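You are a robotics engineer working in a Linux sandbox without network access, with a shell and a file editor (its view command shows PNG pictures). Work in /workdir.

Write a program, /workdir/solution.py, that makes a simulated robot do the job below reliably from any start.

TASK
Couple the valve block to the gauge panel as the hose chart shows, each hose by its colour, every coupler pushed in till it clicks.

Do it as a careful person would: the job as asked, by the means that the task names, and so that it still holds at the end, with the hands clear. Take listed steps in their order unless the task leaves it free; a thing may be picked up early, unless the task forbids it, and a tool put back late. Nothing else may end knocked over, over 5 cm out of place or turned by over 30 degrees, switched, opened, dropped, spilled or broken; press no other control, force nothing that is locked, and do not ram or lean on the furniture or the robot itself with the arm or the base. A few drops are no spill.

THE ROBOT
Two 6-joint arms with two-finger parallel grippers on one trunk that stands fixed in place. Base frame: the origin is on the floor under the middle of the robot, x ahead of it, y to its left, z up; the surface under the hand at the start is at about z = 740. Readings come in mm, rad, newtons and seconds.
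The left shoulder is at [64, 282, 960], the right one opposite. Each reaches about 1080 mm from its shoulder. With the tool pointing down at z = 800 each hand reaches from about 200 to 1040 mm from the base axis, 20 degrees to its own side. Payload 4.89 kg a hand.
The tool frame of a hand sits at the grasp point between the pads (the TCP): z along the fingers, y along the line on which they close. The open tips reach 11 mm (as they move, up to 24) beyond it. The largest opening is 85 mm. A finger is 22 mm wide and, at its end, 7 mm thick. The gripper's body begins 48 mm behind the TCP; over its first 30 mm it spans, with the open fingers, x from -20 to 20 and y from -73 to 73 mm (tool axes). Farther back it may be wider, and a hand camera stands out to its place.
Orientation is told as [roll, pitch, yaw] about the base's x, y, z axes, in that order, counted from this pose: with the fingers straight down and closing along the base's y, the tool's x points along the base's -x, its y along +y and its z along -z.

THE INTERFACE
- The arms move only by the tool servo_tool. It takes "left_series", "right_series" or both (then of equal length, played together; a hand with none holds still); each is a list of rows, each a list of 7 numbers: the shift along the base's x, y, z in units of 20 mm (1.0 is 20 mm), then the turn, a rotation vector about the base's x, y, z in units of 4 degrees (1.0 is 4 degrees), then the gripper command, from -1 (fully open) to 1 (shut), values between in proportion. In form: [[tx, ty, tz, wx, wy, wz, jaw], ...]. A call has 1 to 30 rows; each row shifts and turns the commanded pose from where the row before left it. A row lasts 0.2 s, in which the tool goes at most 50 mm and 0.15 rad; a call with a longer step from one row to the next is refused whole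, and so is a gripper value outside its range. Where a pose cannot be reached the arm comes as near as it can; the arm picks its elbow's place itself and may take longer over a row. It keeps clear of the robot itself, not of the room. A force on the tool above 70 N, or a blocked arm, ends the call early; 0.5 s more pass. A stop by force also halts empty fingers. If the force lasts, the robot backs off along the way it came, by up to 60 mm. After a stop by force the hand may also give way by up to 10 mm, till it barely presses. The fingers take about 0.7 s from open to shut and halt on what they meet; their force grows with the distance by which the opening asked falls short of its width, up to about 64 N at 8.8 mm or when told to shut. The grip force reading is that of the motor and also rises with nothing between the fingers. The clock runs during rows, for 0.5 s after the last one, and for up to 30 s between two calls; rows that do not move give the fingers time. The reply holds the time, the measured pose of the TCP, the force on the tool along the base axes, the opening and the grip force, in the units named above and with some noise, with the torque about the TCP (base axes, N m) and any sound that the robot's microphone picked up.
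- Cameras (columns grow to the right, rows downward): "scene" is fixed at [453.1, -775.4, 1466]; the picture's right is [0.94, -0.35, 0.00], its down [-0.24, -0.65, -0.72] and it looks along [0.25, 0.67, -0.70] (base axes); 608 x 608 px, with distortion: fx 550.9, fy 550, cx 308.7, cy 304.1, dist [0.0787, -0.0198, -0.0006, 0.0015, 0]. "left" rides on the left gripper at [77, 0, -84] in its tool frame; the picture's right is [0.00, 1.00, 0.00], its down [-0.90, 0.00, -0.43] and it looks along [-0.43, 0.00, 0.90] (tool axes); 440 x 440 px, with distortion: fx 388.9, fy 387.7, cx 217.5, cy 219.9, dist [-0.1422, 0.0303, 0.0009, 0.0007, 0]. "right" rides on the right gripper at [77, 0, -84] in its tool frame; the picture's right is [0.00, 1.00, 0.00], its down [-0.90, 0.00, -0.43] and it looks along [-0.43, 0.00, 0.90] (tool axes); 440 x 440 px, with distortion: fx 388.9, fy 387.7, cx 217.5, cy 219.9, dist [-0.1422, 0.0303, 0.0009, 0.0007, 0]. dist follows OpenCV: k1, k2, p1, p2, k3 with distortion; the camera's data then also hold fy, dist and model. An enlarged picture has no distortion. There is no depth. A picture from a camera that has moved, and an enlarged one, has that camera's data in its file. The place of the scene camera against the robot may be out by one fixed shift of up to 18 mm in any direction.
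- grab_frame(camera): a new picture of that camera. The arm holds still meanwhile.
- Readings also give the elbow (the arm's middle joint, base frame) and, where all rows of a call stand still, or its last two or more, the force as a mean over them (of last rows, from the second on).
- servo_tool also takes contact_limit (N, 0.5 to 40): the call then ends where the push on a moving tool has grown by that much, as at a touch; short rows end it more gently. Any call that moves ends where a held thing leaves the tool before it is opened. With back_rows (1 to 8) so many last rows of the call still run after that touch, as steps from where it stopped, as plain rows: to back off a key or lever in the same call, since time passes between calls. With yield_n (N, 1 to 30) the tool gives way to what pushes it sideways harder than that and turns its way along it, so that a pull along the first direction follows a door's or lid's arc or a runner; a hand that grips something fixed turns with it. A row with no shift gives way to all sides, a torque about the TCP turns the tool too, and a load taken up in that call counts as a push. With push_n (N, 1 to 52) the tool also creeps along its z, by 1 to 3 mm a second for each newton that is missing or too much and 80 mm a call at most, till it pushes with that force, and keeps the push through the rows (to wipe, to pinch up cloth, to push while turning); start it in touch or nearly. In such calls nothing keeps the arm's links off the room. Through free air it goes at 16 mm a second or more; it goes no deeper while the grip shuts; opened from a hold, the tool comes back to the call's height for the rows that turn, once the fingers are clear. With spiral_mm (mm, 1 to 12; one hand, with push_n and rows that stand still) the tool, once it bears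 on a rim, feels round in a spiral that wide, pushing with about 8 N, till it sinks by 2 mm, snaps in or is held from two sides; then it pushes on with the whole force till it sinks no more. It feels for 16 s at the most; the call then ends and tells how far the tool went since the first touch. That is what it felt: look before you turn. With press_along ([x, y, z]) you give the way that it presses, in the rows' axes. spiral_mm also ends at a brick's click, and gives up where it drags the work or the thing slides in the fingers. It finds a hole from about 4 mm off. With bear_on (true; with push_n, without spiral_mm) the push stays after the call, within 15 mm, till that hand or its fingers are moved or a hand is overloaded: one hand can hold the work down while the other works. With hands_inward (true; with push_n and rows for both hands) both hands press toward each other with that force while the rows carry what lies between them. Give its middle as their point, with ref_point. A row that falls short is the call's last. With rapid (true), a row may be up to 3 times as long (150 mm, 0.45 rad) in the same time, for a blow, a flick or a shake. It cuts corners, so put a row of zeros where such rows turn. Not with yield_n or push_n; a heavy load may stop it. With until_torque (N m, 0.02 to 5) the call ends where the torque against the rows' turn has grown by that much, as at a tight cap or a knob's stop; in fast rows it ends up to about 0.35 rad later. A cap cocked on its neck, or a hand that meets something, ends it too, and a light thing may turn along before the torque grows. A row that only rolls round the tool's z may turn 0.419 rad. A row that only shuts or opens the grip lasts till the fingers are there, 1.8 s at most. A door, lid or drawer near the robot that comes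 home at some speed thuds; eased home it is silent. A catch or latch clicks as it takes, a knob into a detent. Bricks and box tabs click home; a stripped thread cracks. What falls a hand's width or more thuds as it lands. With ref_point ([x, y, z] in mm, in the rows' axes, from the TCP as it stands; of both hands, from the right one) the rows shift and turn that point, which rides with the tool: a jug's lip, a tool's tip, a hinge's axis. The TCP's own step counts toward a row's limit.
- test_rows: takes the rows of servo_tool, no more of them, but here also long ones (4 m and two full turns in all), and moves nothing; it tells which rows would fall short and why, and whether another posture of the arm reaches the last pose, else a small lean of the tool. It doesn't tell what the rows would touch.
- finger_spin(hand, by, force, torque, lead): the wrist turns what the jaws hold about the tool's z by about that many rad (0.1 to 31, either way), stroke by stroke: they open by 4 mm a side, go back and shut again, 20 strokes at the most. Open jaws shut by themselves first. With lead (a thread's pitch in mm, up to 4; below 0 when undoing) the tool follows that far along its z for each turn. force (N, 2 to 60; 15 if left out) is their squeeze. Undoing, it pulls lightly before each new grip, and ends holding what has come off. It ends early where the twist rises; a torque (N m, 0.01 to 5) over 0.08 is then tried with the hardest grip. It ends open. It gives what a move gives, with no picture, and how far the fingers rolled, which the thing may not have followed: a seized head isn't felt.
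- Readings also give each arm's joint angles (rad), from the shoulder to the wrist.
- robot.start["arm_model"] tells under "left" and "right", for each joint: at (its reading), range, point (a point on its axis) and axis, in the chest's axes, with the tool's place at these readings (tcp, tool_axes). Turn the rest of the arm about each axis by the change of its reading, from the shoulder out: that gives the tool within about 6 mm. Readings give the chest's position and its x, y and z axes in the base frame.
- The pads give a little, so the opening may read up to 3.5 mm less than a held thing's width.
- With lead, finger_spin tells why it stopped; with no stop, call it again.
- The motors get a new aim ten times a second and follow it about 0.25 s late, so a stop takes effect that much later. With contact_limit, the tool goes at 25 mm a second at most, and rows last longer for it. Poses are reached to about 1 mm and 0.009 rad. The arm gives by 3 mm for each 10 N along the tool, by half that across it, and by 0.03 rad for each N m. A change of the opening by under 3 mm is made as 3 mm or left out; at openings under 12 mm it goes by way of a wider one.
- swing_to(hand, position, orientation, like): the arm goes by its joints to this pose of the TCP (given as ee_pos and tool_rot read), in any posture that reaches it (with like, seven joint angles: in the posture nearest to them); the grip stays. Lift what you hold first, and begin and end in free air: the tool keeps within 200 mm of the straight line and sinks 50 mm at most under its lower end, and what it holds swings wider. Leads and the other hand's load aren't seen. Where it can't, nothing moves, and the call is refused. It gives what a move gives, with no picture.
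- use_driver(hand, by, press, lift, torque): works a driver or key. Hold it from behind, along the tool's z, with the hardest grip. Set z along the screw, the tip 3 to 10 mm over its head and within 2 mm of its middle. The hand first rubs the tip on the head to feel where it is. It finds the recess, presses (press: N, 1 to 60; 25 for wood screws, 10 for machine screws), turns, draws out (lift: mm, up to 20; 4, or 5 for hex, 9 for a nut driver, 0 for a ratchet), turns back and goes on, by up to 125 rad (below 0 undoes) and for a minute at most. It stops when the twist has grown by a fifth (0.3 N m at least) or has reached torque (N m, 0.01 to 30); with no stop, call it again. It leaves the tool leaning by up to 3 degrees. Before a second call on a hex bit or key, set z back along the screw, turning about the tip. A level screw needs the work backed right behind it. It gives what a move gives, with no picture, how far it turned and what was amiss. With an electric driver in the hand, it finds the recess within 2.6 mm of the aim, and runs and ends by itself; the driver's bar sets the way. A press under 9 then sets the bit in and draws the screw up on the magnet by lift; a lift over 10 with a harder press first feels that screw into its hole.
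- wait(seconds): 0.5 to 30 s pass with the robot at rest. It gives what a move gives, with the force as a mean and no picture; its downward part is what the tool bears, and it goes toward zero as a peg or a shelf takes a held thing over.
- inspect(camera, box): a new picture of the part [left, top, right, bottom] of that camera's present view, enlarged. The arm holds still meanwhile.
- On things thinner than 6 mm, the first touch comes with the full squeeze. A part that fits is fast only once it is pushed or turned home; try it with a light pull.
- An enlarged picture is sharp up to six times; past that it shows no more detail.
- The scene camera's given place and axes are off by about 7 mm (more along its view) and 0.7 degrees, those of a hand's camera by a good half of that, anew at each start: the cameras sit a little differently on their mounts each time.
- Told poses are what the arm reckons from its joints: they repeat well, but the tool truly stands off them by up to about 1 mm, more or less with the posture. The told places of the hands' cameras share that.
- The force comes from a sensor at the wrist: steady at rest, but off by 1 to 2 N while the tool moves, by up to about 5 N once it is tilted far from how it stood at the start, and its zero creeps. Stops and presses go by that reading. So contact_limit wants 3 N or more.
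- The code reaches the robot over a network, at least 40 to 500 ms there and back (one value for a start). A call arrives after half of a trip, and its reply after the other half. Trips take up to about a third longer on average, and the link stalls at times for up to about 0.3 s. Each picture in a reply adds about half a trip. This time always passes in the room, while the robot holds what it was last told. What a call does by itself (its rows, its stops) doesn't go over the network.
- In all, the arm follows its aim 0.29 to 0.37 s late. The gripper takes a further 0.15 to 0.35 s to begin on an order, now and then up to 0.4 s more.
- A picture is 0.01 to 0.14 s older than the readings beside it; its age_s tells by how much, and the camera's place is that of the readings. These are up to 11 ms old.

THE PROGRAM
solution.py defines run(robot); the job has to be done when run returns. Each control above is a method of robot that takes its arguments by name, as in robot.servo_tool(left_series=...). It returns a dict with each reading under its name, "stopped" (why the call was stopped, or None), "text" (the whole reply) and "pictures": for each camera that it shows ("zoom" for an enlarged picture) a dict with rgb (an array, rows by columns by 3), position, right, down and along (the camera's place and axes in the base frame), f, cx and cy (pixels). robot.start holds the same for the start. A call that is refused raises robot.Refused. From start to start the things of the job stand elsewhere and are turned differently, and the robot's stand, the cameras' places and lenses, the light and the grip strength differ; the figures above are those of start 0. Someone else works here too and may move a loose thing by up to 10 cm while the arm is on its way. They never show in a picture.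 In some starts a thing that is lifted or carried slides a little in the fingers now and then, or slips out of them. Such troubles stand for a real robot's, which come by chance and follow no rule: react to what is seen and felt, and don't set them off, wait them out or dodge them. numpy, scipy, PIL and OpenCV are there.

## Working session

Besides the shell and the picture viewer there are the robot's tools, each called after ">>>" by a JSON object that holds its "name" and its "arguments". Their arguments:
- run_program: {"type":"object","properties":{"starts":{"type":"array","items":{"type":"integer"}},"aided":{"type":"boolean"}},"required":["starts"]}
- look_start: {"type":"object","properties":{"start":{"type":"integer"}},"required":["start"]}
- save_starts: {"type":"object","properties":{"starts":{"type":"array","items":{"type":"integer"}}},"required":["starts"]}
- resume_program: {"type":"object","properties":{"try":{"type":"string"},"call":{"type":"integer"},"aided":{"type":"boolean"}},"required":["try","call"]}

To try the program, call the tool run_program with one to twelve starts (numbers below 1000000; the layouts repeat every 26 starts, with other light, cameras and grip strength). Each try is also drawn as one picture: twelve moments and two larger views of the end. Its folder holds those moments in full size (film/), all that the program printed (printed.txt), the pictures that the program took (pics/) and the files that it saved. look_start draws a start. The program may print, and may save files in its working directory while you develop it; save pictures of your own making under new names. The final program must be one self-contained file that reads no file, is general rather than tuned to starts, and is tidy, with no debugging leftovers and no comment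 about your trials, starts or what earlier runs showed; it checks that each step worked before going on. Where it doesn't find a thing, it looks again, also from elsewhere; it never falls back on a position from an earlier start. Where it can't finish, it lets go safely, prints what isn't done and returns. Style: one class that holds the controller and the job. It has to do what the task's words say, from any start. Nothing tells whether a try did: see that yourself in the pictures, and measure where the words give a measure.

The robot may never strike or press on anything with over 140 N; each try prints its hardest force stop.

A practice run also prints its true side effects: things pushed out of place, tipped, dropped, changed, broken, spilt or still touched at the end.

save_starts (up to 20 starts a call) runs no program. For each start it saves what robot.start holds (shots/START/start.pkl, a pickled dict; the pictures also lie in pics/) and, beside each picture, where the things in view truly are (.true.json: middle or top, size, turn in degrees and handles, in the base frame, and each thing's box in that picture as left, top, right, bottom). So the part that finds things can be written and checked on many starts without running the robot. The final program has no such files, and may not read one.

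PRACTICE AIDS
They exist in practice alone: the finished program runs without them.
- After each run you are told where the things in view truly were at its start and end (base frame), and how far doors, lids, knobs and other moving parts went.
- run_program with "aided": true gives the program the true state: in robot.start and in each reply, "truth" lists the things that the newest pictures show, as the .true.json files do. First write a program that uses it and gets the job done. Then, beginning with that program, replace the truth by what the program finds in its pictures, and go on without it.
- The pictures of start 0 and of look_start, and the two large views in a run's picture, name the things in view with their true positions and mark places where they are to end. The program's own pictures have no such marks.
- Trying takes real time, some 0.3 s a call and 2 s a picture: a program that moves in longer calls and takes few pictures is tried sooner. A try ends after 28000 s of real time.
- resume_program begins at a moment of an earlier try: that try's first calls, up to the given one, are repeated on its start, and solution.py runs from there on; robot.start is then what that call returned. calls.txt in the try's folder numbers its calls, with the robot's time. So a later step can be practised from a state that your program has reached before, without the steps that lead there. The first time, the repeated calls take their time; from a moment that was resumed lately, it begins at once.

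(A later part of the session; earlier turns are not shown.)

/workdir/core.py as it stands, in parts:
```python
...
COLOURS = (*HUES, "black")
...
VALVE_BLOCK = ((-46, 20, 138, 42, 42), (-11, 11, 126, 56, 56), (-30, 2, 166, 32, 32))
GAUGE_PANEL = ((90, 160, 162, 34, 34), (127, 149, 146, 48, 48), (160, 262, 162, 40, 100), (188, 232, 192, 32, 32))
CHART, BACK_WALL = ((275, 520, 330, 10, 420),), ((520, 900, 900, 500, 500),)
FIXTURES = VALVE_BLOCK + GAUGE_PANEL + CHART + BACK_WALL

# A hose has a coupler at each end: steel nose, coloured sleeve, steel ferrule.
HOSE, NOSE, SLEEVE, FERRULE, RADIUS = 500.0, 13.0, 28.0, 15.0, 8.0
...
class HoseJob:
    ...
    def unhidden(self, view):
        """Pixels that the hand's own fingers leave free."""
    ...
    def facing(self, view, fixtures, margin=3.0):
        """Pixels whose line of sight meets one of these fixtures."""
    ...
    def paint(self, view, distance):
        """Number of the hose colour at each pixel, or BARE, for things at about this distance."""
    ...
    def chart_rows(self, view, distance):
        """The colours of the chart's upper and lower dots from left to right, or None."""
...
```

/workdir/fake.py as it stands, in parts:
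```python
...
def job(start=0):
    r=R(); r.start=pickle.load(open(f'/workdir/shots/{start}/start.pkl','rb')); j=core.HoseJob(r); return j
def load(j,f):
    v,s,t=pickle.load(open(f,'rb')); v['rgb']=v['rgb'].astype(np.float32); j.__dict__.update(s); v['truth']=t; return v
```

```bash
cd /workdir && cat dev.py fake.py t1.py mkx.py pr.sh mo.py; ls runs
```

```text
import pickle, time
class Dev(HoseJob):
    n=0
    def picture(self,*a,**k):
        v=super().picture(*a,**k)
        pickle.dump(({**v,'rgb':v['rgb'].astype(np.uint8)},dict(origin=self.origin,rig_axes=self.rig_axes,rig=self.rig,mount=self.mount,tint=self.tint,standing=self.standing,clicked=self.clicked,chart=self.chart,side=self.side,awkward=self.awkward,busy=self.busy,held=self.held),self.state.get('truth')),open(f'v{self.n:03d}.pkl','wb')); self.n+=1
        return v
    def play(self,hand,rows,**o):
        ok=super().play(hand,rows,**o)
        if not ok and 'as much as was asked' not in self.state['text']: print('  !!',self.state['time_s'],[l[:150] for l in self.state['text'].split('\n') if not l.startswith(('left_','right_','chest','time_s','left joints','right joints'))])
        return ok
def run(robot):
    np.set_printoptions(suppress=True,precision=2,linewidth=200)
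    j=Dev(robot); t=time.time()
    j.prepare(); print(j.arms, j.rig, j.mount, j.tint, j.state['time_s'])
    j.look('right',j.to_base([400,0,130]),520,0,-25)
    for colour,side,ports in [('yellow','left',[(0,2),(1,4)]),('black','left',[(0,4),(1,5)]),('blue','left',[(1,0),(0,1)]),('orange','right',[(1,3),(0,5)]),('red','right',[(1,2),(0,0)]),('green','right',[(1,1),(0,3)])]:
        for port in ports:
            for k in range(3):
                if port in j.plugged: break
                try: j.couple(colour,side,port)
                except Trouble as e: print('TROUBLE',e)
            print('t',j.state['time_s'],round(time.time()-t),j.n)
            j.look(side,j.to_base([70,0,50]),420,0,10); robot.grab_frame(camera='scene')
    j.park('left'); j.park('right'); robot.grab_frame(camera='scene')
import pickle, numpy as np, sys
sys.path.insert(0,'/workdir')
import core
np.set_printoptions(suppress=True,precision=2,linewidth=200)
class R: pass
def job(start=0):
    r=R(); r.start=pickle.load(open(f'/workdir/shots/{start}/start.pkl','rb')); j=core.HoseJob(r); return j
def load(j,f):
    v,s,t=pickle.load(open(f,'rb')); v['rgb']=v['rgb'].astype(np.float32); j.__dict__.update(s); v['truth']=t; return v
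from fake import *
import time
for run,st in (('011_start0',0),('011_start12',12)):
    j=job(st)
    v=load(j,f'runs/{run}/v013.pkl'); t=time.time(); print(j.chart_rows(v,520),time.time()-t)
    import glob
    fs=sorted(glob.glob(f'runs/{run}/v*.pkl'))
    for f in fs:
        v=load(j,f)
        if abs(v['opening']-28)<1.5:
            p=v['tool'][0]
            c=[x for x in v['truth'] if 'coupler' in x['name']]
            x=min(c,key=lambda x:np.linalg.norm(np.array(x['centre'])-p))
            if np.linalg.norm(np.array(x['centre'])-p)>60: continue
            cp=dict(colour=x['name'].split()[0],middle=np.array(x['centre'])+[2,-2,0],yaw=x['yaw']+90+4,tilt=0.0)
            t=time.time(); r=j.fit_sleeve([(v,cp)])
            print(f[-20:],cp['colour'],x['tilt'],r and (r['middle']-x['centre'],round(r['yaw']-x['yaw']-90,1),round(r['fit'],2),round(r['swell'],2)),round(time.time()-t,2))
# usage: mkx.py state.pkl exp.py  -> solution.py with embedded state
import sys,pickle,base64,zlib
v,s,t=pickle.load(open(sys.argv[1],'rb'))
st=pickle.load(open('/workdir/shots/%d/start.pkl'%(int(sys.argv[1].split('start')[1].split('/')[0])%26),'rb'))
import numpy as np
def plain(o):
    if isinstance(o,np.ndarray): return 'np.array(%r)'%o.tolist()
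    if isinstance(o,dict): return '{'+', '.join('%r: %s'%(k,plain(x)) for k,x in o.items())+'}'
    if isinstance(o,(list,)): return '['+', '.join(plain(x) for x in o)+']'
    if isinstance(o,(tuple,)): return '('+''.join(plain(x)+', ' for x in o)+')'
    if isinstance(o,np.generic): return repr(o.item())
    return repr(o)
dev=open('dev.py').read().split('def run(robot)')[0]
open('solution.py','w').write(open('core.py').read()+dev+'\nSAVED='+plain(s)+'\nARM='+repr(st['arm_model'])+'''
def resumed(robot):
    np.set_printoptions(suppress=True,precision=1,linewidth=200)
    robot.start.setdefault('arm_model',ARM)
    j=Dev(robot); j.__dict__.update(SAVED); j.outline=j.hull_points(AJAR)
    for h in HANDS: j.opening[h]=0.0 if j.state[h+'_grasp_force']>20 else j.state[h+'_width']
    return j
'''+open(sys.argv[2]).read())
#!/bin/bash
sed -e 's/np.float64(\([-0-9]*\.[0-9]\{0,2\}\)[0-9e-]*)/\1/g' -e "s/array(//g; s/'colour': //; s/'//g" $1/printed.txt | cut -c1-${2:-190}
import sys, cv2, numpy as np
# usage: mo.py out cols size files...
out,cols,size=sys.argv[1],int(sys.argv[2]),int(sys.argv[3])
ims=[]
for f in sys.argv[4:]:
    im=cv2.imread(f); h,w=im.shape[:2]; k=size/max(h,w)
    im=cv2.resize(im,None,fx=k,fy=k,interpolation=cv2.INTER_AREA if k<1 else cv2.INTER_CUBIC)
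    c=np.zeros((size,size,3),np.uint8); c[:im.shape[0],:im.shape[1]]=im[:size,:size]
    cv2.putText(c,f.split('/')[-1][:-4],(4,14),0,0.45,(0,255,255),1); ims.append(c)
while len(ims)%cols: ims.append(np.zeros_like(ims[0]))
cv2.imwrite(out,np.vstack([np.hstack(ims[i:i+cols]) for i in range(0,len(ims),cols)]))
002_start1
004_start0
005_start0
005_start9
006_start0
007_start0
008_start0
009_start0
010_start0
011_start0
011_start12
012_start12
013_start12
014_start12
015_start12
```

```bash
cd /workdir && sed -n 520,880p core.py
```

```text
        samples = []
        for view in views:
            u, v = np.round(self.project(view, spots)).astype(int).T
            inside = (np.minimum(u, v) >= 0) & (np.maximum(u, v) < len(view["rgb"]))
            samples.append(cv2.blur(view["rgb"], (5, 5))[v[inside], u[inside]])
        samples = np.concatenate(samples)
        return np.median(samples / samples.mean(1, keepdims=True), axis=0)

    # ------------------------------------------------------------------ reading the chart

    def read_chart(self):
        """Which two ports each colour joins, from the dots at the ends of the chart's lines."""
        for y, distance, pitch in ((0, 520, -25), (-90, 560, -15), (90, 560, -15), (0, 600, -5), (0, 460, -35)):
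            hand = self.busy if y == 0 else HANDS[y < 0]
            view = self.look(hand, self.to_base([400.0, y, 130.0]), distance, 0.0, pitch)
            rows = view and self.chart_rows(view, distance)
            if rows:
                self.chart = {colour: ((GAUGE, rows[0].index(colour)), (VALVE, rows[1].index(colour)))
                              for colour in COLOURS}
                return
        raise Trouble("the hose chart could not be read")

    def chart_rows(self, view, distance):
        """The colours of the chart's upper and lower dots from left to right, or None."""
        on_chart = self.unhidden(view) & self.facing(view, CHART) & ~self.facing(view, GAUGE_PANEL, 8.0)
        painted = np.where(on_chart, self.paint(view, distance), BARE)
        depths = {colour: cv2.distanceTransform((painted == number).astype(np.uint8), cv2.DIST_L2, 5)
                  for number, colour in enumerate(COLOURS)}
        dots, radii = {}, []
        for colour in HUES:
            depth, pair = cv2.GaussianBlur(depths[colour], (0, 0), 1.0), []
            for _ in range(2):
                _, radius, _, pixel = cv2.minMaxLoc(depth)
                cv2.circle(depth, pixel, 30, 0.0, -1)
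                pair.append(self.straighten(view, pixel)[0])
                radii.append(radius)
            dots[colour] = sorted(pair, key=lambda dot: -dot[1])
        if min(radii) < 0.6 * max(radii) or min(radii) < 2.5:
            return None
        rows = []
        for row in (0, 1):
            order = sorted(HUES, key=lambda colour: -dots[colour][row][0])
            seen = np.array([dots[colour][row] for colour in order])
            for gap in range(6):
                step, first = np.polyfit(np.delete(np.arange(6), gap), seen, 1)
                line = first + np.arange(6)[:, None] * step
                around = line[gap] + np.array(list(itertools.product(np.linspace(-0.15, 0.15, 9), repeat=2))) @ [
                    step, np.cross(step, UP)]
                dark = self.sample(view, depths["black"], view["origin"] + distance * around @ view["axes"], 0.0)
                even = np.abs(np.delete(line, gap, 0) - seen).max() < 0.15 * np.linalg.norm(step)
                if even and dark.max() > 0.7 * np.median(radii):
                    rows.append(order[:gap] + ["black"] + order[gap:])
            if len(rows) != row + 1:
                return None
        return rows

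    # ------------------------------------------------------------------ finding couplers on the bench

    def top_view(self, view):
        """The painted view as a map of the bench, one cell per mm."""
        painted = self.paint(view, view["origin"][2] - self.origin[2])
        painted = np.where(self.unhidden(view) & ~self.facing(view, FIXTURES), painted, UNSEEN)
        x, y = np.mgrid[BENCH_X[0]:BENCH_X[1], -BENCH_Y:BENCH_Y]
        return self.sample(view, painted, self.to_base(np.dstack([x, y, np.full(x.shape, RADIUS)])), UNSEEN)

    def survey(self, strips):
        """A map of the bench, from views over these distances to the left of the rig."""
        plan = np.full((int(BENCH_X[1] - BENCH_X[0]), int(2 * BENCH_Y)), UNSEEN, np.int8)
        nearest = np.full(plan.shape, np.inf)
        for y in strips:
            view = self.look(HANDS[y < 0] if y else self.busy, self.to_base([20.0, y, 0.0]), 420.0, 0.0, 20.0)
            if view:
                part, off = self.top_view(view), np.abs(np.arange(-BENCH_Y, BENCH_Y) - y)
                better = (part != UNSEEN) & (off < nearest)
                plan, nearest = np.where(better, part, plan), np.where(better, off, nearest)
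        return plan

    @staticmethod
    def read_map(plan, points):
        """Cells of a bench map at points given in the rig's x and y."""
        cells = np.round(points[..., :2] - [BENCH_X[0], -BENCH_Y]).astype(int)
        inside = np.all((cells >= 0) & (cells < plan.shape), axis=-1)
        return np.where(inside, plan[cells[..., 0] * inside, cells[..., 1] * inside], UNSEEN)

    def cells_beside(self, plan, coupler, backward, across):
        """Cells of a bench map in a grid that is laid out from the middle of a coupler."""
        grid = np.array(list(itertools.product(backward, across, [0.0])), float)
        return self.read_map(plan, self.to_rig(coupler["middle"] + grid @ self.turn("z", coupler["yaw"]).T))

    def crowding(self, plan, coupler):
        """The share of the room for the fingers that other things take up."""
        return np.mean(self.cells_beside(plan, coupler, range(-10, 25, 2), [*range(-22, -11, 2), *range(12, 23, 2)]) > BARE)

    def find_couplers(self, plan, colour):
        """Lying couplers of a colour on a bench map, best first: middle of the sleeve, yaw, tilt and score."""
        number = COLOURS.index(colour)
        dense = cv2.blur((plan == number).astype(np.float32), (13, 13))
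        spots = np.argwhere(dense[::2, ::2] > 0.55) * 2.0 + [BENCH_X[0], -BENCH_Y]
        yaws = np.arange(0, 360, 7.5)
        turns = np.array([self.turn("z", yaw)[:2, :2] for yaw in yaws])

        def share(backward, across):
            offsets = np.array(list(itertools.product(backward, across)), float) @ turns.transpose(0, 2, 1)
            return (self.read_map(plan, spots[:, None, None] + offsets) == number).mean(2)

        body = share(range(-12, 13, 4), (-6, -3, 0, 3, 6))
        spots, body = spots[body.max(1) > 0.6], body[body.max(1) > 0.6]
        hose = np.max([share((34, 37, 40, 43), (side,)) for side in (-3, 0, 3)], axis=0)
        score = (body + 0.3 * hose - 0.5 * share(range(-12, 13, 4), (-12, 12))
                 - 0.4 * share((-20, -24, -28), (-6, 0, 6)) - 0.3 * share((20, 24), (-7, 7))
                 - 0.1 * share((-34, -38, -42), (-2, 2)))
        found = []
        while score.size and score.max() > 0.85:
            spot, yaw = np.unravel_index(score.argmax(), score.shape)
            found.append({"colour": colour, "middle": self.to_base([*spots[spot], RADIUS]), "tilt": 0.0,
                          "yaw": self.wrap(yaws[yaw] + self.rig["right"][3]), "score": score.max()})
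            offsets = (spots - spots[spot]) @ turns[yaw]
            score[(np.abs(offsets[:, 0]) < 26) & (np.abs(offsets[:, 1]) < 13)] = 0
        return found

    def nose_axis(self, coupler):
        return self.attitude(coupler["yaw"], coupler["tilt"])[:, 0]

    def sleeve_gap(self, view, directions, middle, yaw, tilt):
        """How far directions of a view pass outside the outline of a sleeve, in mm."""
        ring = np.linspace(0, 2 * np.pi, 24, endpoint=False)
        rims = np.array([(end, RADIUS * np.cos(a), RADIUS * np.sin(a)) for end in (-SLEEVE / 2, SLEEVE / 2) for a in ring])
        local = (middle + rims @ self.attitude(yaw, tilt).T - view["origin"]) @ view["axes"].T
        flat = local[:, :2] / local[:, 2:]
        outline = flat[cv2.convexHull(flat.astype(np.float32), returnPoints=False).ravel()]
        edges = np.roll(outline, -1, 0) - outline
        normals = edges[:, ::-1] * [1, -1] / np.linalg.norm(edges, axis=1, keepdims=True)
        return (directions[:, :2] @ normals.T - (outline * normals).sum(1)).max(1) * local[:, 2].mean()

    def fit_sleeve(self, sightings):
        """A coupler's pose from the outline of its sleeve, or None; a single view leaves height and tilt as they are.

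        Each sighting is a view and the coupler as it was roughly placed for that view.
        """
        outlines = []
        for view, coupler in sightings:
            distance = np.linalg.norm(coupler["middle"] - view["origin"])
            scale = view["K"][0, 0] / distance
            mask = ((self.paint(view, distance) == COLOURS.index(coupler["colour"])) & self.unhidden(view)).astype(np.uint8)
            for step, width in ((cv2.MORPH_CLOSE, 2.5), (cv2.MORPH_OPEN, 3.0)):
                mask = cv2.morphologyEx(mask, step, self.disc(width * scale))
            contours = cv2.findContours(mask, cv2.RETR_EXTERNAL, cv2.CHAIN_APPROX_NONE)[0]
            if not contours:
                return None
            directions = self.straighten(view, np.concatenate(contours)[::2])
            near = np.abs(self.sleeve_gap(view, directions, coupler["middle"], coupler["yaw"], coupler["tilt"])) < 7
            if near.sum() < 16 * scale:
                return None
            outlines.append((view, directions[near], scale))
        x = np.r_[coupler["middle"], coupler["yaw"], coupler["tilt"], 0.0]
        free = np.diag([1.0, 1.0, 1.0, 4.0, 4.0, 1.0])[[0, 1, 3, 5] if len(sightings) == 1 else slice(None)]

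        def misses(change):
            *middle, yaw, tilt, swell = x + change @ free
            gaps = [self.sleeve_gap(view, directions, middle, yaw, tilt) - swell for view, directions, _ in outlines]
            return np.r_[np.concatenate(gaps), tilt / 30, swell]

        for tolerance in (2.0, 0.4):
            fit = least_squares(misses, np.zeros(len(free)), loss="cauchy", f_scale=tolerance, max_nfev=40)
            x = x + fit.x @ free
        share = (np.abs(fit.fun) < 0.8).sum() / sum((SLEEVE + 2 * RADIUS) * scale for _, _, scale in outlines)
        if share < 0.6 or abs(x[5]) > 1.1:
            return None
        return {**coupler, "middle": x[:3], "yaw": self.wrap(x[3]), "tilt": x[4], "fit": share, "swell": x[5]}

    def examine(self, coupler):
        """The exact pose of a coupler, from close views on either side of it, or None."""
        hand = HANDS[int(self.to_rig(coupler["middle"])[1] < 0)]
        sightings = []
        for aside in (45.0, -45.0):
            whole = self.look(hand, coupler["middle"], 280.0, coupler["yaw"], 20.0, aside)
            found = [c for c in (self.find_couplers(self.top_view(whole), coupler["colour"]) if whole else [])
                     if np.linalg.norm(c["middle"] - coupler["middle"]) < 20]
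            if not found:
                return None
            coupler = min(found, key=lambda c: np.linalg.norm(c["middle"] - coupler["middle"]))
            sightings.append((self.picture(hand, (whole, coupler["middle"])), coupler))
        fitted = self.fit_sleeve(sightings)
        if fitted is None or not 2.0 < self.to_rig(fitted["middle"])[2] < 45.0:
            return None
        fitted["flat"] = self.to_rig(fitted["middle"])[2] < RADIUS + 2.5 and abs(fitted["tilt"]) < 7
        if fitted["flat"]:
            fitted["middle"][2], fitted["tilt"] = self.origin[2] + RADIUS, 0.0
        return fitted

    def find_end(self, colour, port):
        """The loose coupler of a hose that is best taken to this port, and the bench map; None if none is at hand."""
        side = self.side[colour]
        for strips in ((470 * side, 260 * side), (0, -260 * side, -470 * side)):
            plan = self.survey(strips)
            couplers = self.find_couplers(plan, colour)
            handy = [c for c in couplers if all(np.linalg.norm(c["middle"] - place) > 12 for place in self.awkward)]
            handy.sort(key=lambda c: 1500 * max(1.2 - c["score"], 0) + 1500 * self.crowding(plan, c)
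                       + 100 * (self.direct_way(c, port) is None) + np.linalg.norm(c["middle"] - self.port_place(port)))
            for coupler in handy[:3]:
                fitted = self.examine(coupler)
                if fitted:
                    return fitted, plan
            if len(handy) < len(couplers):
                break
        return None

    def order_of_work(self):
        """The colours: a hose before those that it lies on, and otherwise the ones nearest to the rig first."""
        first = 1 if self.busy == "left" else -1
        plan = self.survey([first * y for y in (260, 470, -260, -470)])
        masks = {colour: (plan == number).astype(np.uint8) for number, colour in enumerate(COLOURS)}
        offset, covered = {}, {}
        for colour, mask in masks.items():
            across = np.nonzero(cv2.morphologyEx(mask, cv2.MORPH_OPEN, self.disc(3)))[1] - BENCH_Y
            offset[colour] = np.median(across) if len(across) else 0.0
            self.side[colour] = 1 if offset[colour] >= 0 else -1
            between = np.zeros(mask.shape, bool)
            for angle, reach in itertools.product(np.radians(np.arange(0, 180, 15)), (6, 10, 15)):
                step = np.round(reach * np.array([np.cos(angle), np.sin(angle)])).astype(int)
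                between |= (np.roll(mask, step, (0, 1)) & np.roll(mask, -step, (0, 1))) > 0
            for other in COLOURS:
                covered[colour, other] = np.sum(between & (masks[other] > 0)) if other != colour else 0
        order, left = [], list(COLOURS)
        while left:
            order.append(min(left, key=lambda colour: (
                sum(covered[colour, other] > 2 * covered[other, colour] + 15 for other in left), abs(offset[colour]))))
            left.remove(order[-1])
        return order

    # ------------------------------------------------------------------ taking and laying couplers

    def grasp_pose(self, coupler, lean):
        """Pose that has the fingertips round a sleeve, with the hand leaning back over the hose."""
        own = self.attitude(coupler["yaw"], coupler["tilt"])
        heel = coupler["middle"] - 2.0 * own[:, 0] + 7.0 * own[:, 2]
        pitch = lean + coupler["tilt"]
        return heel - self.attitude(coupler["yaw"], pitch) @ HEEL, coupler["yaw"], pitch

    def can_grasp(self, hand, coupler, lean):
        place, yaw, pitch = self.grasp_pose(coupler, lean)
        return (0 <= pitch <= 62 and self.reaches(hand, place, yaw, pitch, 16.0)
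                and self.clearance(hand, place, yaw, pitch, self.outline) > 5)

    def plug_yaw(self, hand, port, lean):
        """The best yaw for plugging with a hand that leans so against the coupler, or None."""
        mouth = self.port_place(port)
        others = [self.port_place(other) for other in self.standing if other != port]
        options = []
        for yaw in range(-80, 81, 10):
            axes = self.attitude(yaw, lean - 90.0)
            place = mouth + 18.0 * UP - axes @ HEEL
            if not self.reaches(hand, place + 30.0 * UP, yaw, lean - 90.0, 16.0):
                continue
            if self.clearance(hand, place, yaw, lean - 90.0, self.outline) < 4:
                continue
            lens = place + axes @ CAMERA
            room = min([np.linalg.norm((lens - other)[:2]) for other in others] + [70.0])
            options.append((0.25 * abs(yaw) - room, yaw))
        return min(options)[1] if options else None

    def direct_way(self, coupler, port):
        """Hand and lean that take this coupler straight to the port, or None."""
        hands = sorted(HANDS, key=lambda hand: np.linalg.norm(coupler["middle"] - self.arms[hand]["base"]))
        for hand, lean in itertools.product(hands, (60, 55, 50, 45, 40, 35)):
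            if self.can_grasp(hand, coupler, lean) and self.plug_yaw(hand, port, lean) is not None:
                return hand, lean
        return None

    def anchor(self, colour):
        """Where a hose leaves the coupler that stands in a port, or None."""
        ports = [port for port in self.chart[colour] if port in self.standing]
        return self.port_place(ports[0]) + (SLEEVE + FERRULE) * UP if ports else None

    def free_spots(self, coupler, plan):
        """Poses on the open bench that a coupler's hose reaches to, the nearest and clearest first."""
        anchor, spots = self.anchor(coupler["colour"]), []
        for x, y, yaw in itertools.product(range(-110, 101, 30), range(-480, 481, 40), range(-120, 121, 20)):
            spot = {**coupler, "middle": self.to_base([x, y, RADIUS]), "yaw": float(yaw), "tilt": 0.0}
            if (abs(y) < 220 and x > -100) or (anchor is not None and np.linalg.norm(spot["middle"] - anchor) > 370):
                continue
            near = self.cells_beside(plan, spot, range(-36, 57, 4), range(-32, 33, 4))
            behind = self.cells_beside(plan, spot, range(60, 141, 5), range(-30, 31, 5))
            clutter = np.mean(near != BARE) + 0.3 * np.mean((behind > BARE) & (behind != COLOURS.index(coupler["colour"])))
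            spots.append((np.linalg.norm(spot["middle"] - coupler["middle"]) + 2 * abs(self.wrap(yaw - coupler["yaw"]))
                          + 3000 * clutter, spot))
        return [spot for _, spot in sorted(spots, key=lambda pair: pair[0])]

    def staging_way(self, coupler, port, plan):
        """Hand, lean and spot for laying a coupler where it can be taken to the port from, or None."""
        ways = [way for way in itertools.product(HANDS, (20, 0, 40)) if self.can_grasp(way[0], coupler, way[1])]
        spots = self.free_spots(coupler, plan) if ways else []
        for least, spot in itertools.product((50, 40), spots):
            way = next((way for way in ways if self.can_grasp(way[0], spot, way[1])), None)
            settled = ({**spot, "middle": spot["middle"] - 20 * self.nose_axis(spot), "yaw": spot["yaw"] + turn}
                       for turn in (-12, 12))
            if way and all((self.direct_way(pose, port) or (None, 0))[1] >= least for pose in settled):
                return (*way, spot)
        return None

    def pick(self, hand, coupler, lean):
        """Take a lying coupler; gives the place of its nose's tip in the tool frame."""
        place, yaw, pitch = self.grasp_pose(coupler, lean)
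        self.opening[hand] = AJAR
        self.travel(hand, place + 22.0 * UP, yaw, pitch)
        self.go(hand, place + 18.0 * UP, yaw, pitch, rest=1)
        seen = self.fit_sleeve([(self.picture(hand), coupler)])
        if seen and np.linalg.norm(seen["middle"] - coupler["middle"]) > 2.0:
            coupler = seen
            place, yaw, pitch = self.grasp_pose(coupler, lean)
            self.go(hand, place + 14.0 * UP, yaw, pitch, rest=1)
        self.go(hand, place - (4.0 if coupler["flat"] else 0.0) * UP, yaw, pitch, speed=3.0, contact_limit=5.0)
        short = self.pose(hand)[0][2] - place[2]
        if short > 2.5:
            self.awkward.append(coupler["middle"])
            raise Trouble(f"the fingers met something beside the {coupler['colour']} coupler")
        if coupler["flat"]:
            coupler = {**coupler, "middle": coupler["middle"] + (short + 1.0) * UP}
        if self.state["stopped"]:
            self.shift(hand, 1.2 * UP)
        width = self.set_jaws(hand, 0.0)
        if abs(width - 2 * RADIUS) > 1.2:
            self.awkward.append(coupler["middle"])
            raise Trouble(f"the grip on the {coupler['colour']} coupler was {width} mm wide")
        place, axes = self.pose(hand)
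        self.held = (coupler, lean)
        self.shift(hand, 40.0 * UP)
        self.check_grip(hand)
        return (coupler["middle"] + (SLEEVE / 2 + NOSE) * self.nose_axis(coupler) - place) @ axes * [1, 0, 1]

    def check_grip(self, hand):
        if abs(self.state[hand + "_width"] - 2 * RADIUS) > 2.0:
            raise Trouble("the coupler slipped out of the fingers")

    def lay(self, hand, spot, lean):
        """Lay the held coupler on the bench, drawing its hose out behind it."""
        place, yaw, pitch = self.grasp_pose(spot, lean)
        self.travel(hand, place - 70.0 * self.nose_axis(spot) + 110.0 * UP, yaw, pitch, speed=30.0, over=150.0)
        self.go(hand, place + 12.0 * UP, yaw, pitch, speed=20.0, rest=1)
        self.go(hand, place, yaw, pitch, speed=3.0, contact_limit=5.0)
        self.release(hand)

    def release(self, hand):
        self.set_jaws(hand, max(AJAR, self.opening[hand]))
        self.held = None
        self.shift(hand, 40.0 * UP)

    # ------------------------------------------------------------------ plugging

    def heard_click(self):
        return any("snap" in sound or "click" in sound for sound in self.sounds)

    def plug(self, hand, nose, lean, port):
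        """Set the held coupler into a port and push it in till it clicks."""
        yaw, pitch = self.plug_yaw(hand, port, lean), lean - 90.0
        if yaw is None:
            raise Trouble(f"port {self.port_name(port)} is out of the {hand} hand's reach")
        mouth, ahead = self.port_place(port, hand), self.turn("z", yaw)[:, 0]
        place = mouth - self.attitude(yaw, pitch) @ nose
        self.travel(hand, place + 60.0 * UP, yaw, pitch, speed=30.0, over=200.0)
        for attempt in range(3):
```

```bash
cd /workdir && sed -n 880,1215p core.py
```

```text
        for attempt in range(3):
            if attempt:
                self.sweep_mouth(hand, place, yaw, pitch, ahead if attempt == 1 else self.attitude(yaw, pitch)[:, 1])
            self.go(hand, place + 5.0 * UP, yaw, pitch, speed=10.0, rest=1)
            self.go(hand, place + 3.0 * UP + (0.0, -2.0, 2.0)[attempt] * ahead, yaw, pitch, rest=1)
            self.check_grip(hand)
            if self.enter_bore(hand, nose, mouth):
                break
            self.shift(hand, 30.0 * UP)
        else:
            raise Trouble(f"the bore of port {self.port_name(port)} was not found")
        self.standing[port], self.held = self.held[0]["colour"], None
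        if self.heard_click():
            self.clicked.add(port)
            self.back_off(hand, yaw, pitch)
            return
        tip = self.point(hand, nose)
        axis = tip + ahead * ((mouth - tip) @ ahead)
        self.press_home(hand, port, axis + (NOSE + SLEEVE) * UP, yaw, pitch)

    def sweep_mouth(self, hand, place, yaw, pitch, way):
        """Wipe the nose across a port, to move a hose that may lie on it."""
        self.go(hand, place - 17.0 * way + 22.0 * UP, yaw, pitch, speed=10.0)
        self.go(hand, place - 17.0 * way + 1.5 * UP, yaw, pitch, speed=4.0, contact_limit=5.0)
        self.go(hand, place + 16.0 * way + 1.5 * UP, yaw, pitch, speed=4.0, contact_limit=5.0)

    def enter_bore(self, hand, nose, mouth):
        """Lower the nose into the port below it; tells whether the bore holds it."""
        self.sounds.clear()
        self.shift(hand, -24.0 * UP, speed=2.0, contact_limit=15.0)
        for searched in (False, True):
            self.check_grip(hand)
            depth = mouth[2] - self.point(hand, nose)[2]
            if self.heard_click() or (4.0 < depth < 11.5 and self.held_sideways(hand)):
                return True
            if searched or depth > 9.0 or depth < -2.5:
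                return False
            self.play(hand, [self.row(hand)] * 2, push_n=18.0, spiral_mm=5.0, press_along=[0.0, 0.0, -1.0])

    def held_sideways(self, hand):
        """Whether the held coupler meets a wall on both sides."""
        across, pushes = self.pose(hand)[1][:, 1], []
        idle = self.force(hand)
        for by in (2.5, -5.0):
            self.shift(hand, by * across, rest=1)
            pushes.append(-np.sign(by) * (self.force(hand) - idle) @ across)
        self.shift(hand, 2.5 * across)
        return min(pushes) > 1.5 and sum(pushes) > 5.0

    def press_home(self, hand, port, shoulder, yaw, pitch):
        """Take a standing coupler by its ferrule and push on its shoulder, rocking it so that it cannot wedge."""
        axes, ahead = self.attitude(yaw, pitch), self.turn("z", yaw)[:, 0]
        seated = self.port_place(port, hand)[2] + SLEEVE
        self.sounds.clear()
        for bias in (-0.5, -3.0, 2.0):
            self.set_jaws(hand, AJAR - 3.0)
            self.go(hand, shoulder + bias * ahead + 2.0 * UP - axes @ TOE, yaw, pitch, speed=8.0, rest=1)
            width = self.set_jaws(hand, 0.0)
            if width > 13.5:
                shoulder = shoulder + 4.0 * UP
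                continue
            if width < 7.5:
                del self.standing[port]
                break
            idle = self.force(hand)
            self.shift(hand, -15.0 * UP - 1.5 * ahead, speed=3.0)
            for swing in range(12):
                push = (self.force(hand) - idle)[2]
                home = swing >= 2 and push > 30.0 and self.point(hand, TOE)[2] < seated + 1.2
                if self.heard_click() or home:
                    self.clicked.add(port)
                if port in self.clicked or push > 55.0:
                    break
                phase = np.linspace(0.0, np.pi, 7)[:, None]
                path = ((-1) ** (swing + 1) * 4.5 * np.sin(phase) * ahead + (-1) ** (swing // 2) * 2.0
                        * np.sin(2 * phase) * axes[:, 1] - 2.5 * phase / np.pi * UP)
                self.play(hand, [self.row(hand, step) for step in np.diff(path, axis=0)])
            self.shift(hand, max(push, 0.0) / STIFFNESS * UP + 1.5 * ahead)
            if port in self.clicked:
                break
        self.back_off(hand, yaw, pitch)
        if port not in self.clicked:
            raise Trouble(f"no click at port {self.port_name(port)}")

    def back_off(self, hand, yaw, pitch):
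        """Let go of a standing coupler and draw the hand away from its hose."""
        self.set_jaws(hand, AJAR - 2.0)
        clear = self.pose(hand)[0] - 40.0 * self.attitude(yaw, pitch - 15.0)[:, 2]
        self.go(hand, clear, yaw, pitch, speed=12.0)
        self.shift(hand, -70.0 * self.attitude(yaw, pitch)[:, 2], speed=20.0)

    def press_again(self, port):
        """Come back to a coupler that stands in its port, and push it home."""
        hands = sorted(HANDS, key=lambda hand: np.linalg.norm(self.port_place(port) - self.arms[hand]["base"]))
        colour = self.standing.pop(port)
        ways = [(hand, self.plug_yaw(hand, port, lean), lean - 90.0) for hand in hands for lean in (50, 60)]
        self.standing[port] = colour
        hand, yaw, pitch = next((way for way in ways if way[1] is not None), (None,) * 3)
        if hand is None:
            raise Trouble(f"port {self.port_name(port)} is out of reach")
        shoulder, axes = self.port_place(port, hand) + (SLEEVE + 6.0) * UP, self.attitude(yaw, pitch)
        before = shoulder + 2.0 * UP - axes @ TOE - 40.0 * self.attitude(yaw, pitch - 15.0)[:, 2]
        self.opening[hand] = AJAR - 3.0
        self.travel(hand, before - 70.0 * axes[:, 2], yaw, pitch)
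        self.go(hand, before, yaw, pitch, speed=15.0, rest=1)
        self.press_home(hand, port, shoulder, yaw, pitch)

    def check_ports(self):
        """Look whether each sleeve sits on its port; one that is not seen so no longer counts as clicked."""
        doubtful = set(self.clicked)
        disc = np.array([(x, y, 0.0) for x, y in itertools.product(range(-6, 7, 2), repeat=2) if np.hypot(x, y) < 6.5])
        for y, yaw, pitch in ((0, 0, -20), (70, -25, -15), (-70, 25, -15), (-70, -20, -30), (70, 20, -30), (0, 0, -5)):
            view = doubtful and self.look(self.busy, self.to_base([70.0, y, 60.0]), 370.0, yaw, pitch)
            if not view:
                continue
            painted, light = self.paint(view, 370.0), view["rgb"].max(2)
            dark = (light < 0.4 * np.percentile(light, 85)) & np.isin(painted, (BARE, COLOURS.index("black")))
            for port in list(doubtful):
                colour = self.standing[port]
                mask = (dark if colour == "black" else painted == COLOURS.index(colour)) & self.unhidden(view)
                foot, top = (self.sample(view, mask, self.port_place(port) + points, False).mean()
                             for points in (disc, 0.6 * disc + 22.0 * UP))
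                if foot > 0.8 and top > 0.6:
                    doubtful.remove(port)
        self.clicked -= doubtful

    # ------------------------------------------------------------------ fetching a stray end by its hose

    def trace_hoses(self, side):
        """Points in space along each hose, from a row of views over one side of the bench and the rig."""
        views = [self.look(HANDS[side < 0], self.to_base([60.0, side * y, 40.0]), 440.0, 0.0, (25.0, -5.0)[n % 2])
                 for n, y in enumerate(range(500, -201, -100))]
        return self.match_views([view for view in views if view])

    def match_views(self, views):
        """For each colour, the points in space that several views show in that colour."""
        layers = [(self.paint(view, 440.0), self.unhidden(view) & ~self.facing(view, CHART + BACK_WALL),
                   self.facing(view, VALVE_BLOCK), self.facing(view, GAUGE_PANEL)) for view in views]
        levels = self.origin[2] + np.arange(1.0, 260.0, 2.0)
        hoses = {}
        for number, colour in enumerate(COLOURS):
            votes = []
            for painted, free, valve, panel in layers:
                known = free & ~{"blue": panel, "black": valve | panel}.get(colour, np.zeros_like(free))
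                mask = ((painted == number) & known).astype(np.float32)
                against = known & (cv2.dilate(mask, self.disc(5)) == 0)
                votes.append(cv2.GaussianBlur(mask, (0, 0), 1.3) - against * np.where(valve | panel, 0.25, 0.7))
            points = []
            for view, own in zip(views, votes):
                pixels = np.argwhere(own[::2, ::2] > 0.6)[:, ::-1] * 2
                if len(pixels) == 0:
                    continue
                rays = self.straighten(view, pixels) @ view["axes"]
                lengths = (levels - view["origin"][2]) / np.minimum(rays[:, 2:], -1e-3)
                line = view["origin"] + rays[:, None] * lengths[..., None]
                support = sum(self.sample(other, vote, line, 0.0) for other, vote in zip(views, votes) if other is not view)
                points.append(line[np.arange(len(line)), support.argmax(1)][support.max(1) > 1.3])
            hoses[colour] = self.thin_out(np.concatenate(points + [np.zeros((0, 3))]))
        return hoses

    def thin_out(self, points):
        """One point for each small cube that holds several, without stray bits and fixed things."""
        points = points[(self.gap_to_fixtures(points) > -10) & (self.to_rig(points)[:, 0] > BENCH_X[0] - 15)]
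        if len(points) == 0:
            return points
        _, cube, counts = np.unique(np.round(points / 7.0), axis=0, return_inverse=True, return_counts=True)
        points = np.array([points[cube.ravel() == n].mean(0) for n in np.flatnonzero(counts >= 3)]).reshape(-1, 3)
        if len(points) == 0:
            return points
        piece = connected_components(cdist(points, points) < 14.0)[1]
        return points[np.bincount(piece)[piece] >= 4]

    def lengths_along(self, points, start):
        """Length of hose from a start to each of its points, with the unseen parts taken as straight."""
        nodes = np.vstack([start, points])
        gaps = cdist(nodes, nodes) + 1e-3
        links = np.where((gaps < 14.0) | (minimum_spanning_tree(gaps).toarray() > 0), gaps, 0.0)
        return dijkstra(links, directed=False, indices=0)[1:]

    def pinch_way(self, point, along):
        """Hand and pose that pinch a hose which runs so through this point, or None."""
        hands = sorted(HANDS, key=lambda hand: np.linalg.norm(point - self.arms[hand]["base"]))
        toward = np.degrees(np.arctan2(-along[1], -along[0]))
        for hand, pitch, yaw in itertools.product(hands, (0.0, -20.0, 20.0, -40.0), (toward, toward + 180.0)):
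            axes = self.attitude(yaw, pitch)
            place = point - axes @ [-7.0 * np.sign(pitch), 0.0, 19.0]
            if (self.reaches(hand, place, yaw, pitch, 25.0) and abs(self.wrap(yaw - self.heading(hand, place))) < 120
                    and self.clearance(hand, place + 6.0 * UP, yaw, pitch, self.outline) > 2):
                return hand, place, yaw, pitch
        return None

    def choose_pinch(self, hoses, colour):
        """Where to pinch a hose near its stray end: the way, the hose's direction, its length before and after."""
        points, anchor = hoses[colour], self.anchor(colour)
        if len(points) < 4:
            raise Trouble(f"the {colour} hose was not found")
        if anchor is None:
            end = points[np.linalg.norm(points - self.to_base([70.0, 0.0, 0.0]), axis=1).argmin()]
            before = self.lengths_along(points, points[self.lengths_along(points, end).argmax()])
            length = before.max()
        else:
            before, length = self.lengths_along(points, anchor), HOSE + SLEEVE
        foreign = np.concatenate([hose for other, hose in hoses.items() if other != colour])
        for n in np.argsort(-before):
            distance = np.linalg.norm(points - points[n], axis=1)
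            strand = (distance < 20.0) & (np.abs(before - before[n]) < 30.0)
            others = np.concatenate([foreign, points[np.abs(before - before[n]) > 45.0], np.reshape(self.awkward, (-1, 3))])
            if (strand.sum() < 3 or before[n] > before.max() - 12.0 or (anchor is not None and before[n] < 130.0)
                    or np.any(np.linalg.norm(others - points[n], axis=1) < 20.0)):
                continue
            middle = points[strand].mean(0)
            along = np.linalg.svd(points[strand] - middle)[2][0]
            along *= np.sign((points[strand] - middle) @ along @ before[strand])
            way = abs(along[2]) < 0.75 and self.pinch_way(middle, along)
            if way:
                return way, along, before[n], length - before[n] + NOSE
        raise Trouble(f"the {colour} hose cannot be pinched anywhere")

    def fetch(self, colour):
        """Lift a hose near an end that cannot be taken where it is, and lay that end on the open bench."""
        side, anchor = self.side[colour], self.anchor(colour)
        hoses = self.trace_hoses(side)
        (hand, place, yaw, pitch), along, before, after = self.choose_pinch(hoses, colour)
        self.opening[hand] = AJAR - 4.0
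        self.travel(hand, place + 30.0 * UP, yaw, pitch, speed=30.0)
        self.go(hand, place, yaw, pitch, speed=3.0, contact_limit=5.0)
        if self.state["stopped"]:
            self.shift(hand, 1.2 * UP)
        self.awkward.append(self.point(hand, np.array([0.0, 0.0, 19.0])))
        if not 2.0 < self.set_jaws(hand, 0.0) < 2 * RADIUS + 1.5:
            raise Trouble(f"the fingers missed the {colour} hose")
        self.awkward.pop()

        foreign = np.concatenate([hose for other, hose in hoses.items() if other != colour] + [[[1e4, 0.0, 0.0]]])
        side = 1 if hand == "left" else -1
        spots = self.to_base([(x, side * y, 0.0) for x in (-70, -30, 10) for y in range(240, 441, 20)])
        lanes = spots[:, None] + np.arange(0.0, 121.0, 20.0)[:, None] * [1, 0, 0]
        room = cdist(lanes.reshape(-1, 3), foreign).reshape(len(spots), -1).min(1)
        spot = spots[np.argmax(np.minimum(room, 55.0) - 0.05 * np.linalg.norm(spots - self.origin, axis=1))]
        height = min(after + 80.0, 400.0)
        turned = np.clip(self.wrap(yaw - np.degrees(np.arctan2(-along[1], -along[0]))), -90.0, 90.0)
        poses = [(np.r_[place[:2], max(place[2], self.origin[2] + height)], yaw, pitch),
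                 (spot + height * UP, turned, 0.0), (spot + min(after + 20.0, height) * UP, turned, 0.0),
                 (spot + [min(after, 140.0), 0.0, 45.0], turned, 0.0)]
        if anchor is not None:
            poses = [(anchor + (goal - anchor) * min(1.0, (before - 30.0) / np.linalg.norm(goal - anchor)), *angles)
                     for goal, *angles in poses]
        for goal, *angles in poses:
            goal[2] += max(0.0, 10.0 - self.clearance(hand, goal, *angles, self.outline))
            if not self.go(hand, goal, *angles, speed=5.0, contact_limit=7.0):
                break
        self.release(hand)

    # ------------------------------------------------------------------ the job

    @staticmethod
    def port_name(port):
        return PORT_NAMES[port[0]][port[1]]

    def work_on(self, colour, port):
        """One step toward having a hose's coupler clicked into this port."""
        if port in self.standing:
            return self.press_again(port)
        end = self.find_end(colour, port)
        if end is None:
            return self.fetch(colour)
        coupler, plan = end
        self.side[colour] = 1 if self.to_rig(coupler["middle"])[1] > 0 else -1
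        way = self.direct_way(coupler, port)
        if way:
            return self.plug(way[0], self.pick(way[0], coupler, way[1]), way[1], port)
        way = self.staging_way(coupler, port, plan)
        if way is None:
            self.awkward.append(coupler["middle"])
            raise Trouble(f"the {colour} coupler cannot be taken where it lies")
        self.pick(way[0], coupler, way[1])
        return self.lay(way[0], way[2], way[1])

    def let_go(self):
        """Put down what the working hand holds, and lift the hand clear."""
        hand = self.busy
        if self.held and self.state[hand + "_width"] > 3.0:
            try:
                return self.lay(hand, *self.held)
            except (Trouble, self.robot.Refused) as trouble:
                print(f"Could not lay the coupler back: {trouble}")
        return self.release(hand)

    def connect(self, colour, steps):
        """Couple both ends of a hose, in so many steps at the most."""
        for _ in range(steps):
            ports = [port for port in self.chart[colour] if port not in self.clicked]
            if not ports:
                return
            try:
                self.work_on(colour, ports[0])
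            except (Trouble, self.robot.Refused) as trouble:
                print(f"{colour} hose, port {self.port_name(ports[0])}: {trouble}")
                self.let_go()

    def undone(self):
        return [f"{colour} hose to port {self.port_name(port)}"
                for colour, ports in self.chart.items() for port in ports if port not in self.clicked]

    def do_job(self):
        self.find_rig()
        for hand in ("right", "left"):
            self.calibrate(hand)
        self.read_chart()
        order = self.order_of_work()
        for _ in range(4):
            for colour in order:
                self.connect(colour, 8)
            self.check_ports()
            for port in set(self.standing) - self.clicked:
                self.connect(self.standing[port], 1)
            if not self.undone():
                return
            self.awkward.clear()

    def run(self):
        try:
            self.do_job()
        except (Trouble, self.robot.Refused) as trouble:
            print(f"Stopped: {trouble}")
            self.let_go()
        try:
            self.park(self.busy)
        except (Trouble, self.robot.Refused) as trouble:
            print(f"Could not park: {trouble}")
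        undone = self.undone() if self.chart else ["all hoses"]
        print("Not done: " + ", ".join(undone) if undone else "All six hoses are coupled.")


def run(robot):
    HoseJob(robot).run()
```

```bash
cd /workdir && cat > t2.py <<'E'
from fake import *
import cv2
from core import *
for run,st in (('011_start0',0),('011_start12',12)):
    j=job(st)
    for n in (12,13,14):
        v=load(j,f'runs/{run}/v{n:03d}.pkl')
        print(n, v['origin'], v['axes'][2], v['K'][0,0])
    v=load(j,f'runs/{run}/v013.pkl')
    on=j.unhidden(v)&j.facing(v,CHART)&~j.facing(v,GAUGE_PANEL,8.0)
    p=j.paint(v,520)
    pal=np.array([[255,0,0],[255,128,0],[255,255,0],[0,200,0],[0,0,255],[0,0,0],[90,90,90],[200,200,200]],np.uint8)
    im=np.hstack([v['rgb'].astype(np.uint8),pal[np.where(on,p,-2)],pal[p]])
    cv2.imwrite(f'v/c{st}.png',im[...,::-1])
a=np.vstack([cv2.imread('v/c0.png'),cv2.imread('v/c12.png')]); cv2.imwrite('v/a.png',a)
E
python t2.py
```

```text
12 [ 755.7   54.8 1090.7] [-0.04 -0.26 -0.96] 388.9
13 [ 690.85  -27.34 1202.26] [ 0.77  0.01 -0.63] 388.9
14 [ 678.21  442.37 1161.3 ] [ 0.11  0.   -0.99] 388.9
12 [ 815.1   56.4 1071.6] [-0.06 -0.43 -0.9 ] 388.9
13 [ 750.94  -75.64 1202.57] [ 0.76  0.   -0.65] 388.9
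14 [ 729.5   386.02 1160.76] [ 0.1   0.01 -0.99] 388.9
```

View /workdir/v/a.png

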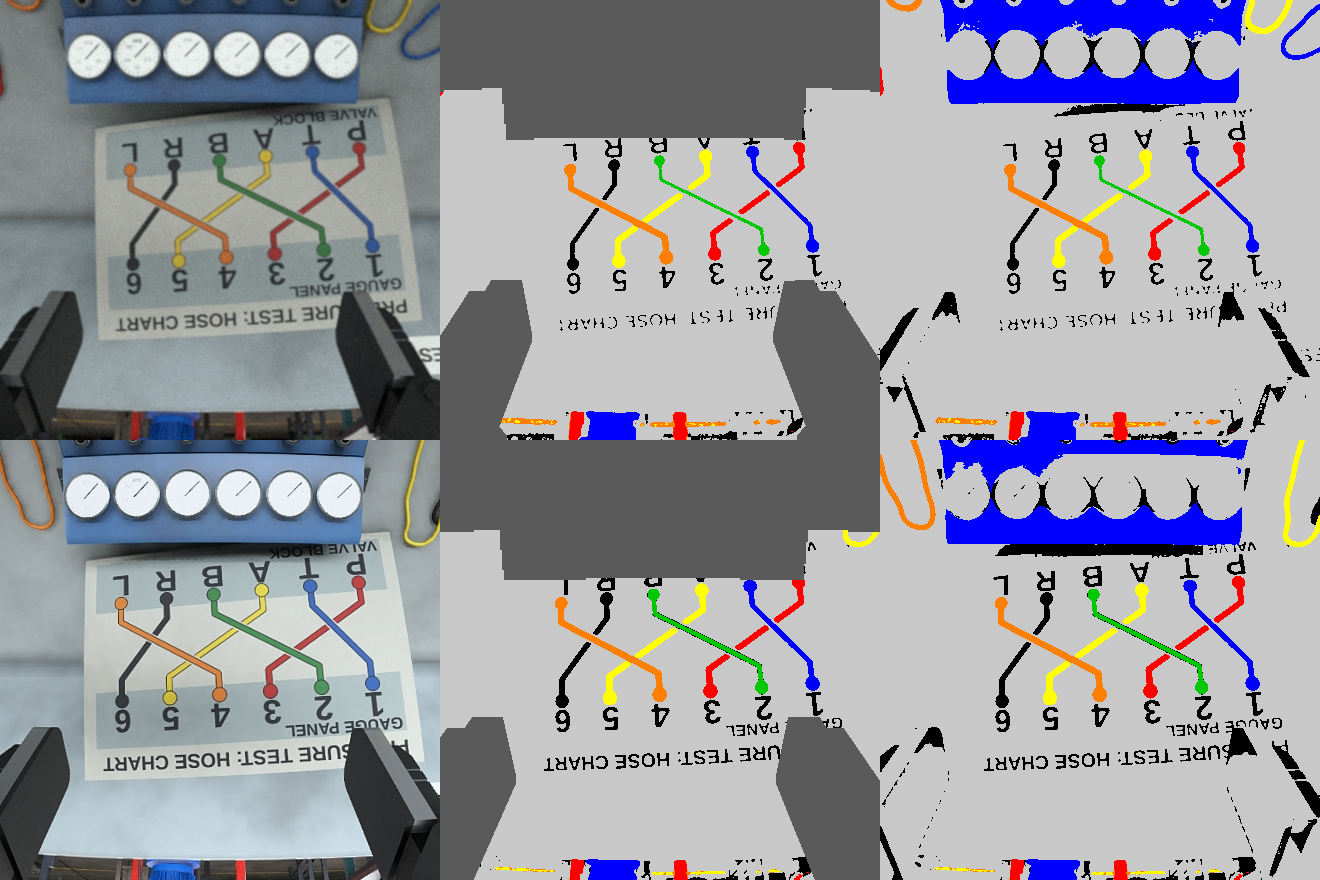

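```bash
cd /workdir && python - <<'E'
import json,glob,numpy as np
np.set_printoptions(suppress=True,precision=1,linewidth=200)
for s in range(26):
    t=json.load(open(glob.glob(f'shots/{s}/pics/*scene.true.json')[0]))
    t=t if isinstance(t,list) else t.get('things',t)
    if s==0: print([x['name'] for x in t]); 
    d={x['name']:x for x in t}
    c=[x for x in t if 'chart' in x['name']]
    v=[x for x in t if 'valve' in x['name']]
    if s==0: print(c,v)
    if c and v: print(s,np.array(c[0].get('centre',c[0].get('top')))-np.array(v[0].get('centre',v[0].get('top'))),c[0].get('yaw'),c[0].get('size'))
E
```

```text
['red test hose', 'red coupler', 'red coupler', 'blue test hose', 'blue coupler', 'blue coupler', 'yellow test hose', 'yellow coupler', 'yellow coupler', 'green test hose', 'green coupler', 'green coupler', 'black test hose', 'black coupler', 'black coupler', 'orange test hose']
[] []
```

```bash
cd /workdir && python - <<'E'
s=open('core.py').read()
old=s[s.index("        on_chart = self.unhidden(view) & self.facing(view, CHART)"):s.index("        dots, radii = {}, []")]
new='''        on_chart, painted = self.unhidden(view) & self.facing(view, CHART_FACE), self.paint(view, distance)
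        depths = {}
        for number, colour in enumerate(COLOURS):
            mask = (painted == number).astype(np.uint8)
            depth, pieces = cv2.distanceTransform(mask, cv2.DIST_L2, 5), cv2.connectedComponents(mask)[1]
            depths[colour] = depth * (on_chart & ~np.isin(pieces, pieces[depth > 10.0]))
'''
s=s.replace(old,new)
s=s.replace("FIXTURES = VALVE_BLOCK + GAUGE_PANEL + CHART + BACK_WALL\n","FIXTURES = VALVE_BLOCK + GAUGE_PANEL + CHART + BACK_WALL\nCHART_FACE = ((290, 520, 280, 0, 280),)\n")
open('core.py','w').write(s)
E
cat > t2.py <<'E'
from fake import *
for run,st in (('011_start0',0),('011_start12',12)):
    j=job(st)
    v=load(j,f'runs/{run}/v013.pkl'); print(j.chart_rows(v,520))
E
python t2.py
```

```text
[['blue', 'green', 'red', 'orange', 'yellow', 'black'], ['red', 'blue', 'yellow', 'green', 'black', 'orange']]
[['blue', 'green', 'red', 'orange', 'yellow', 'black'], ['red', 'blue', 'yellow', 'green', 'black', 'orange']]
```

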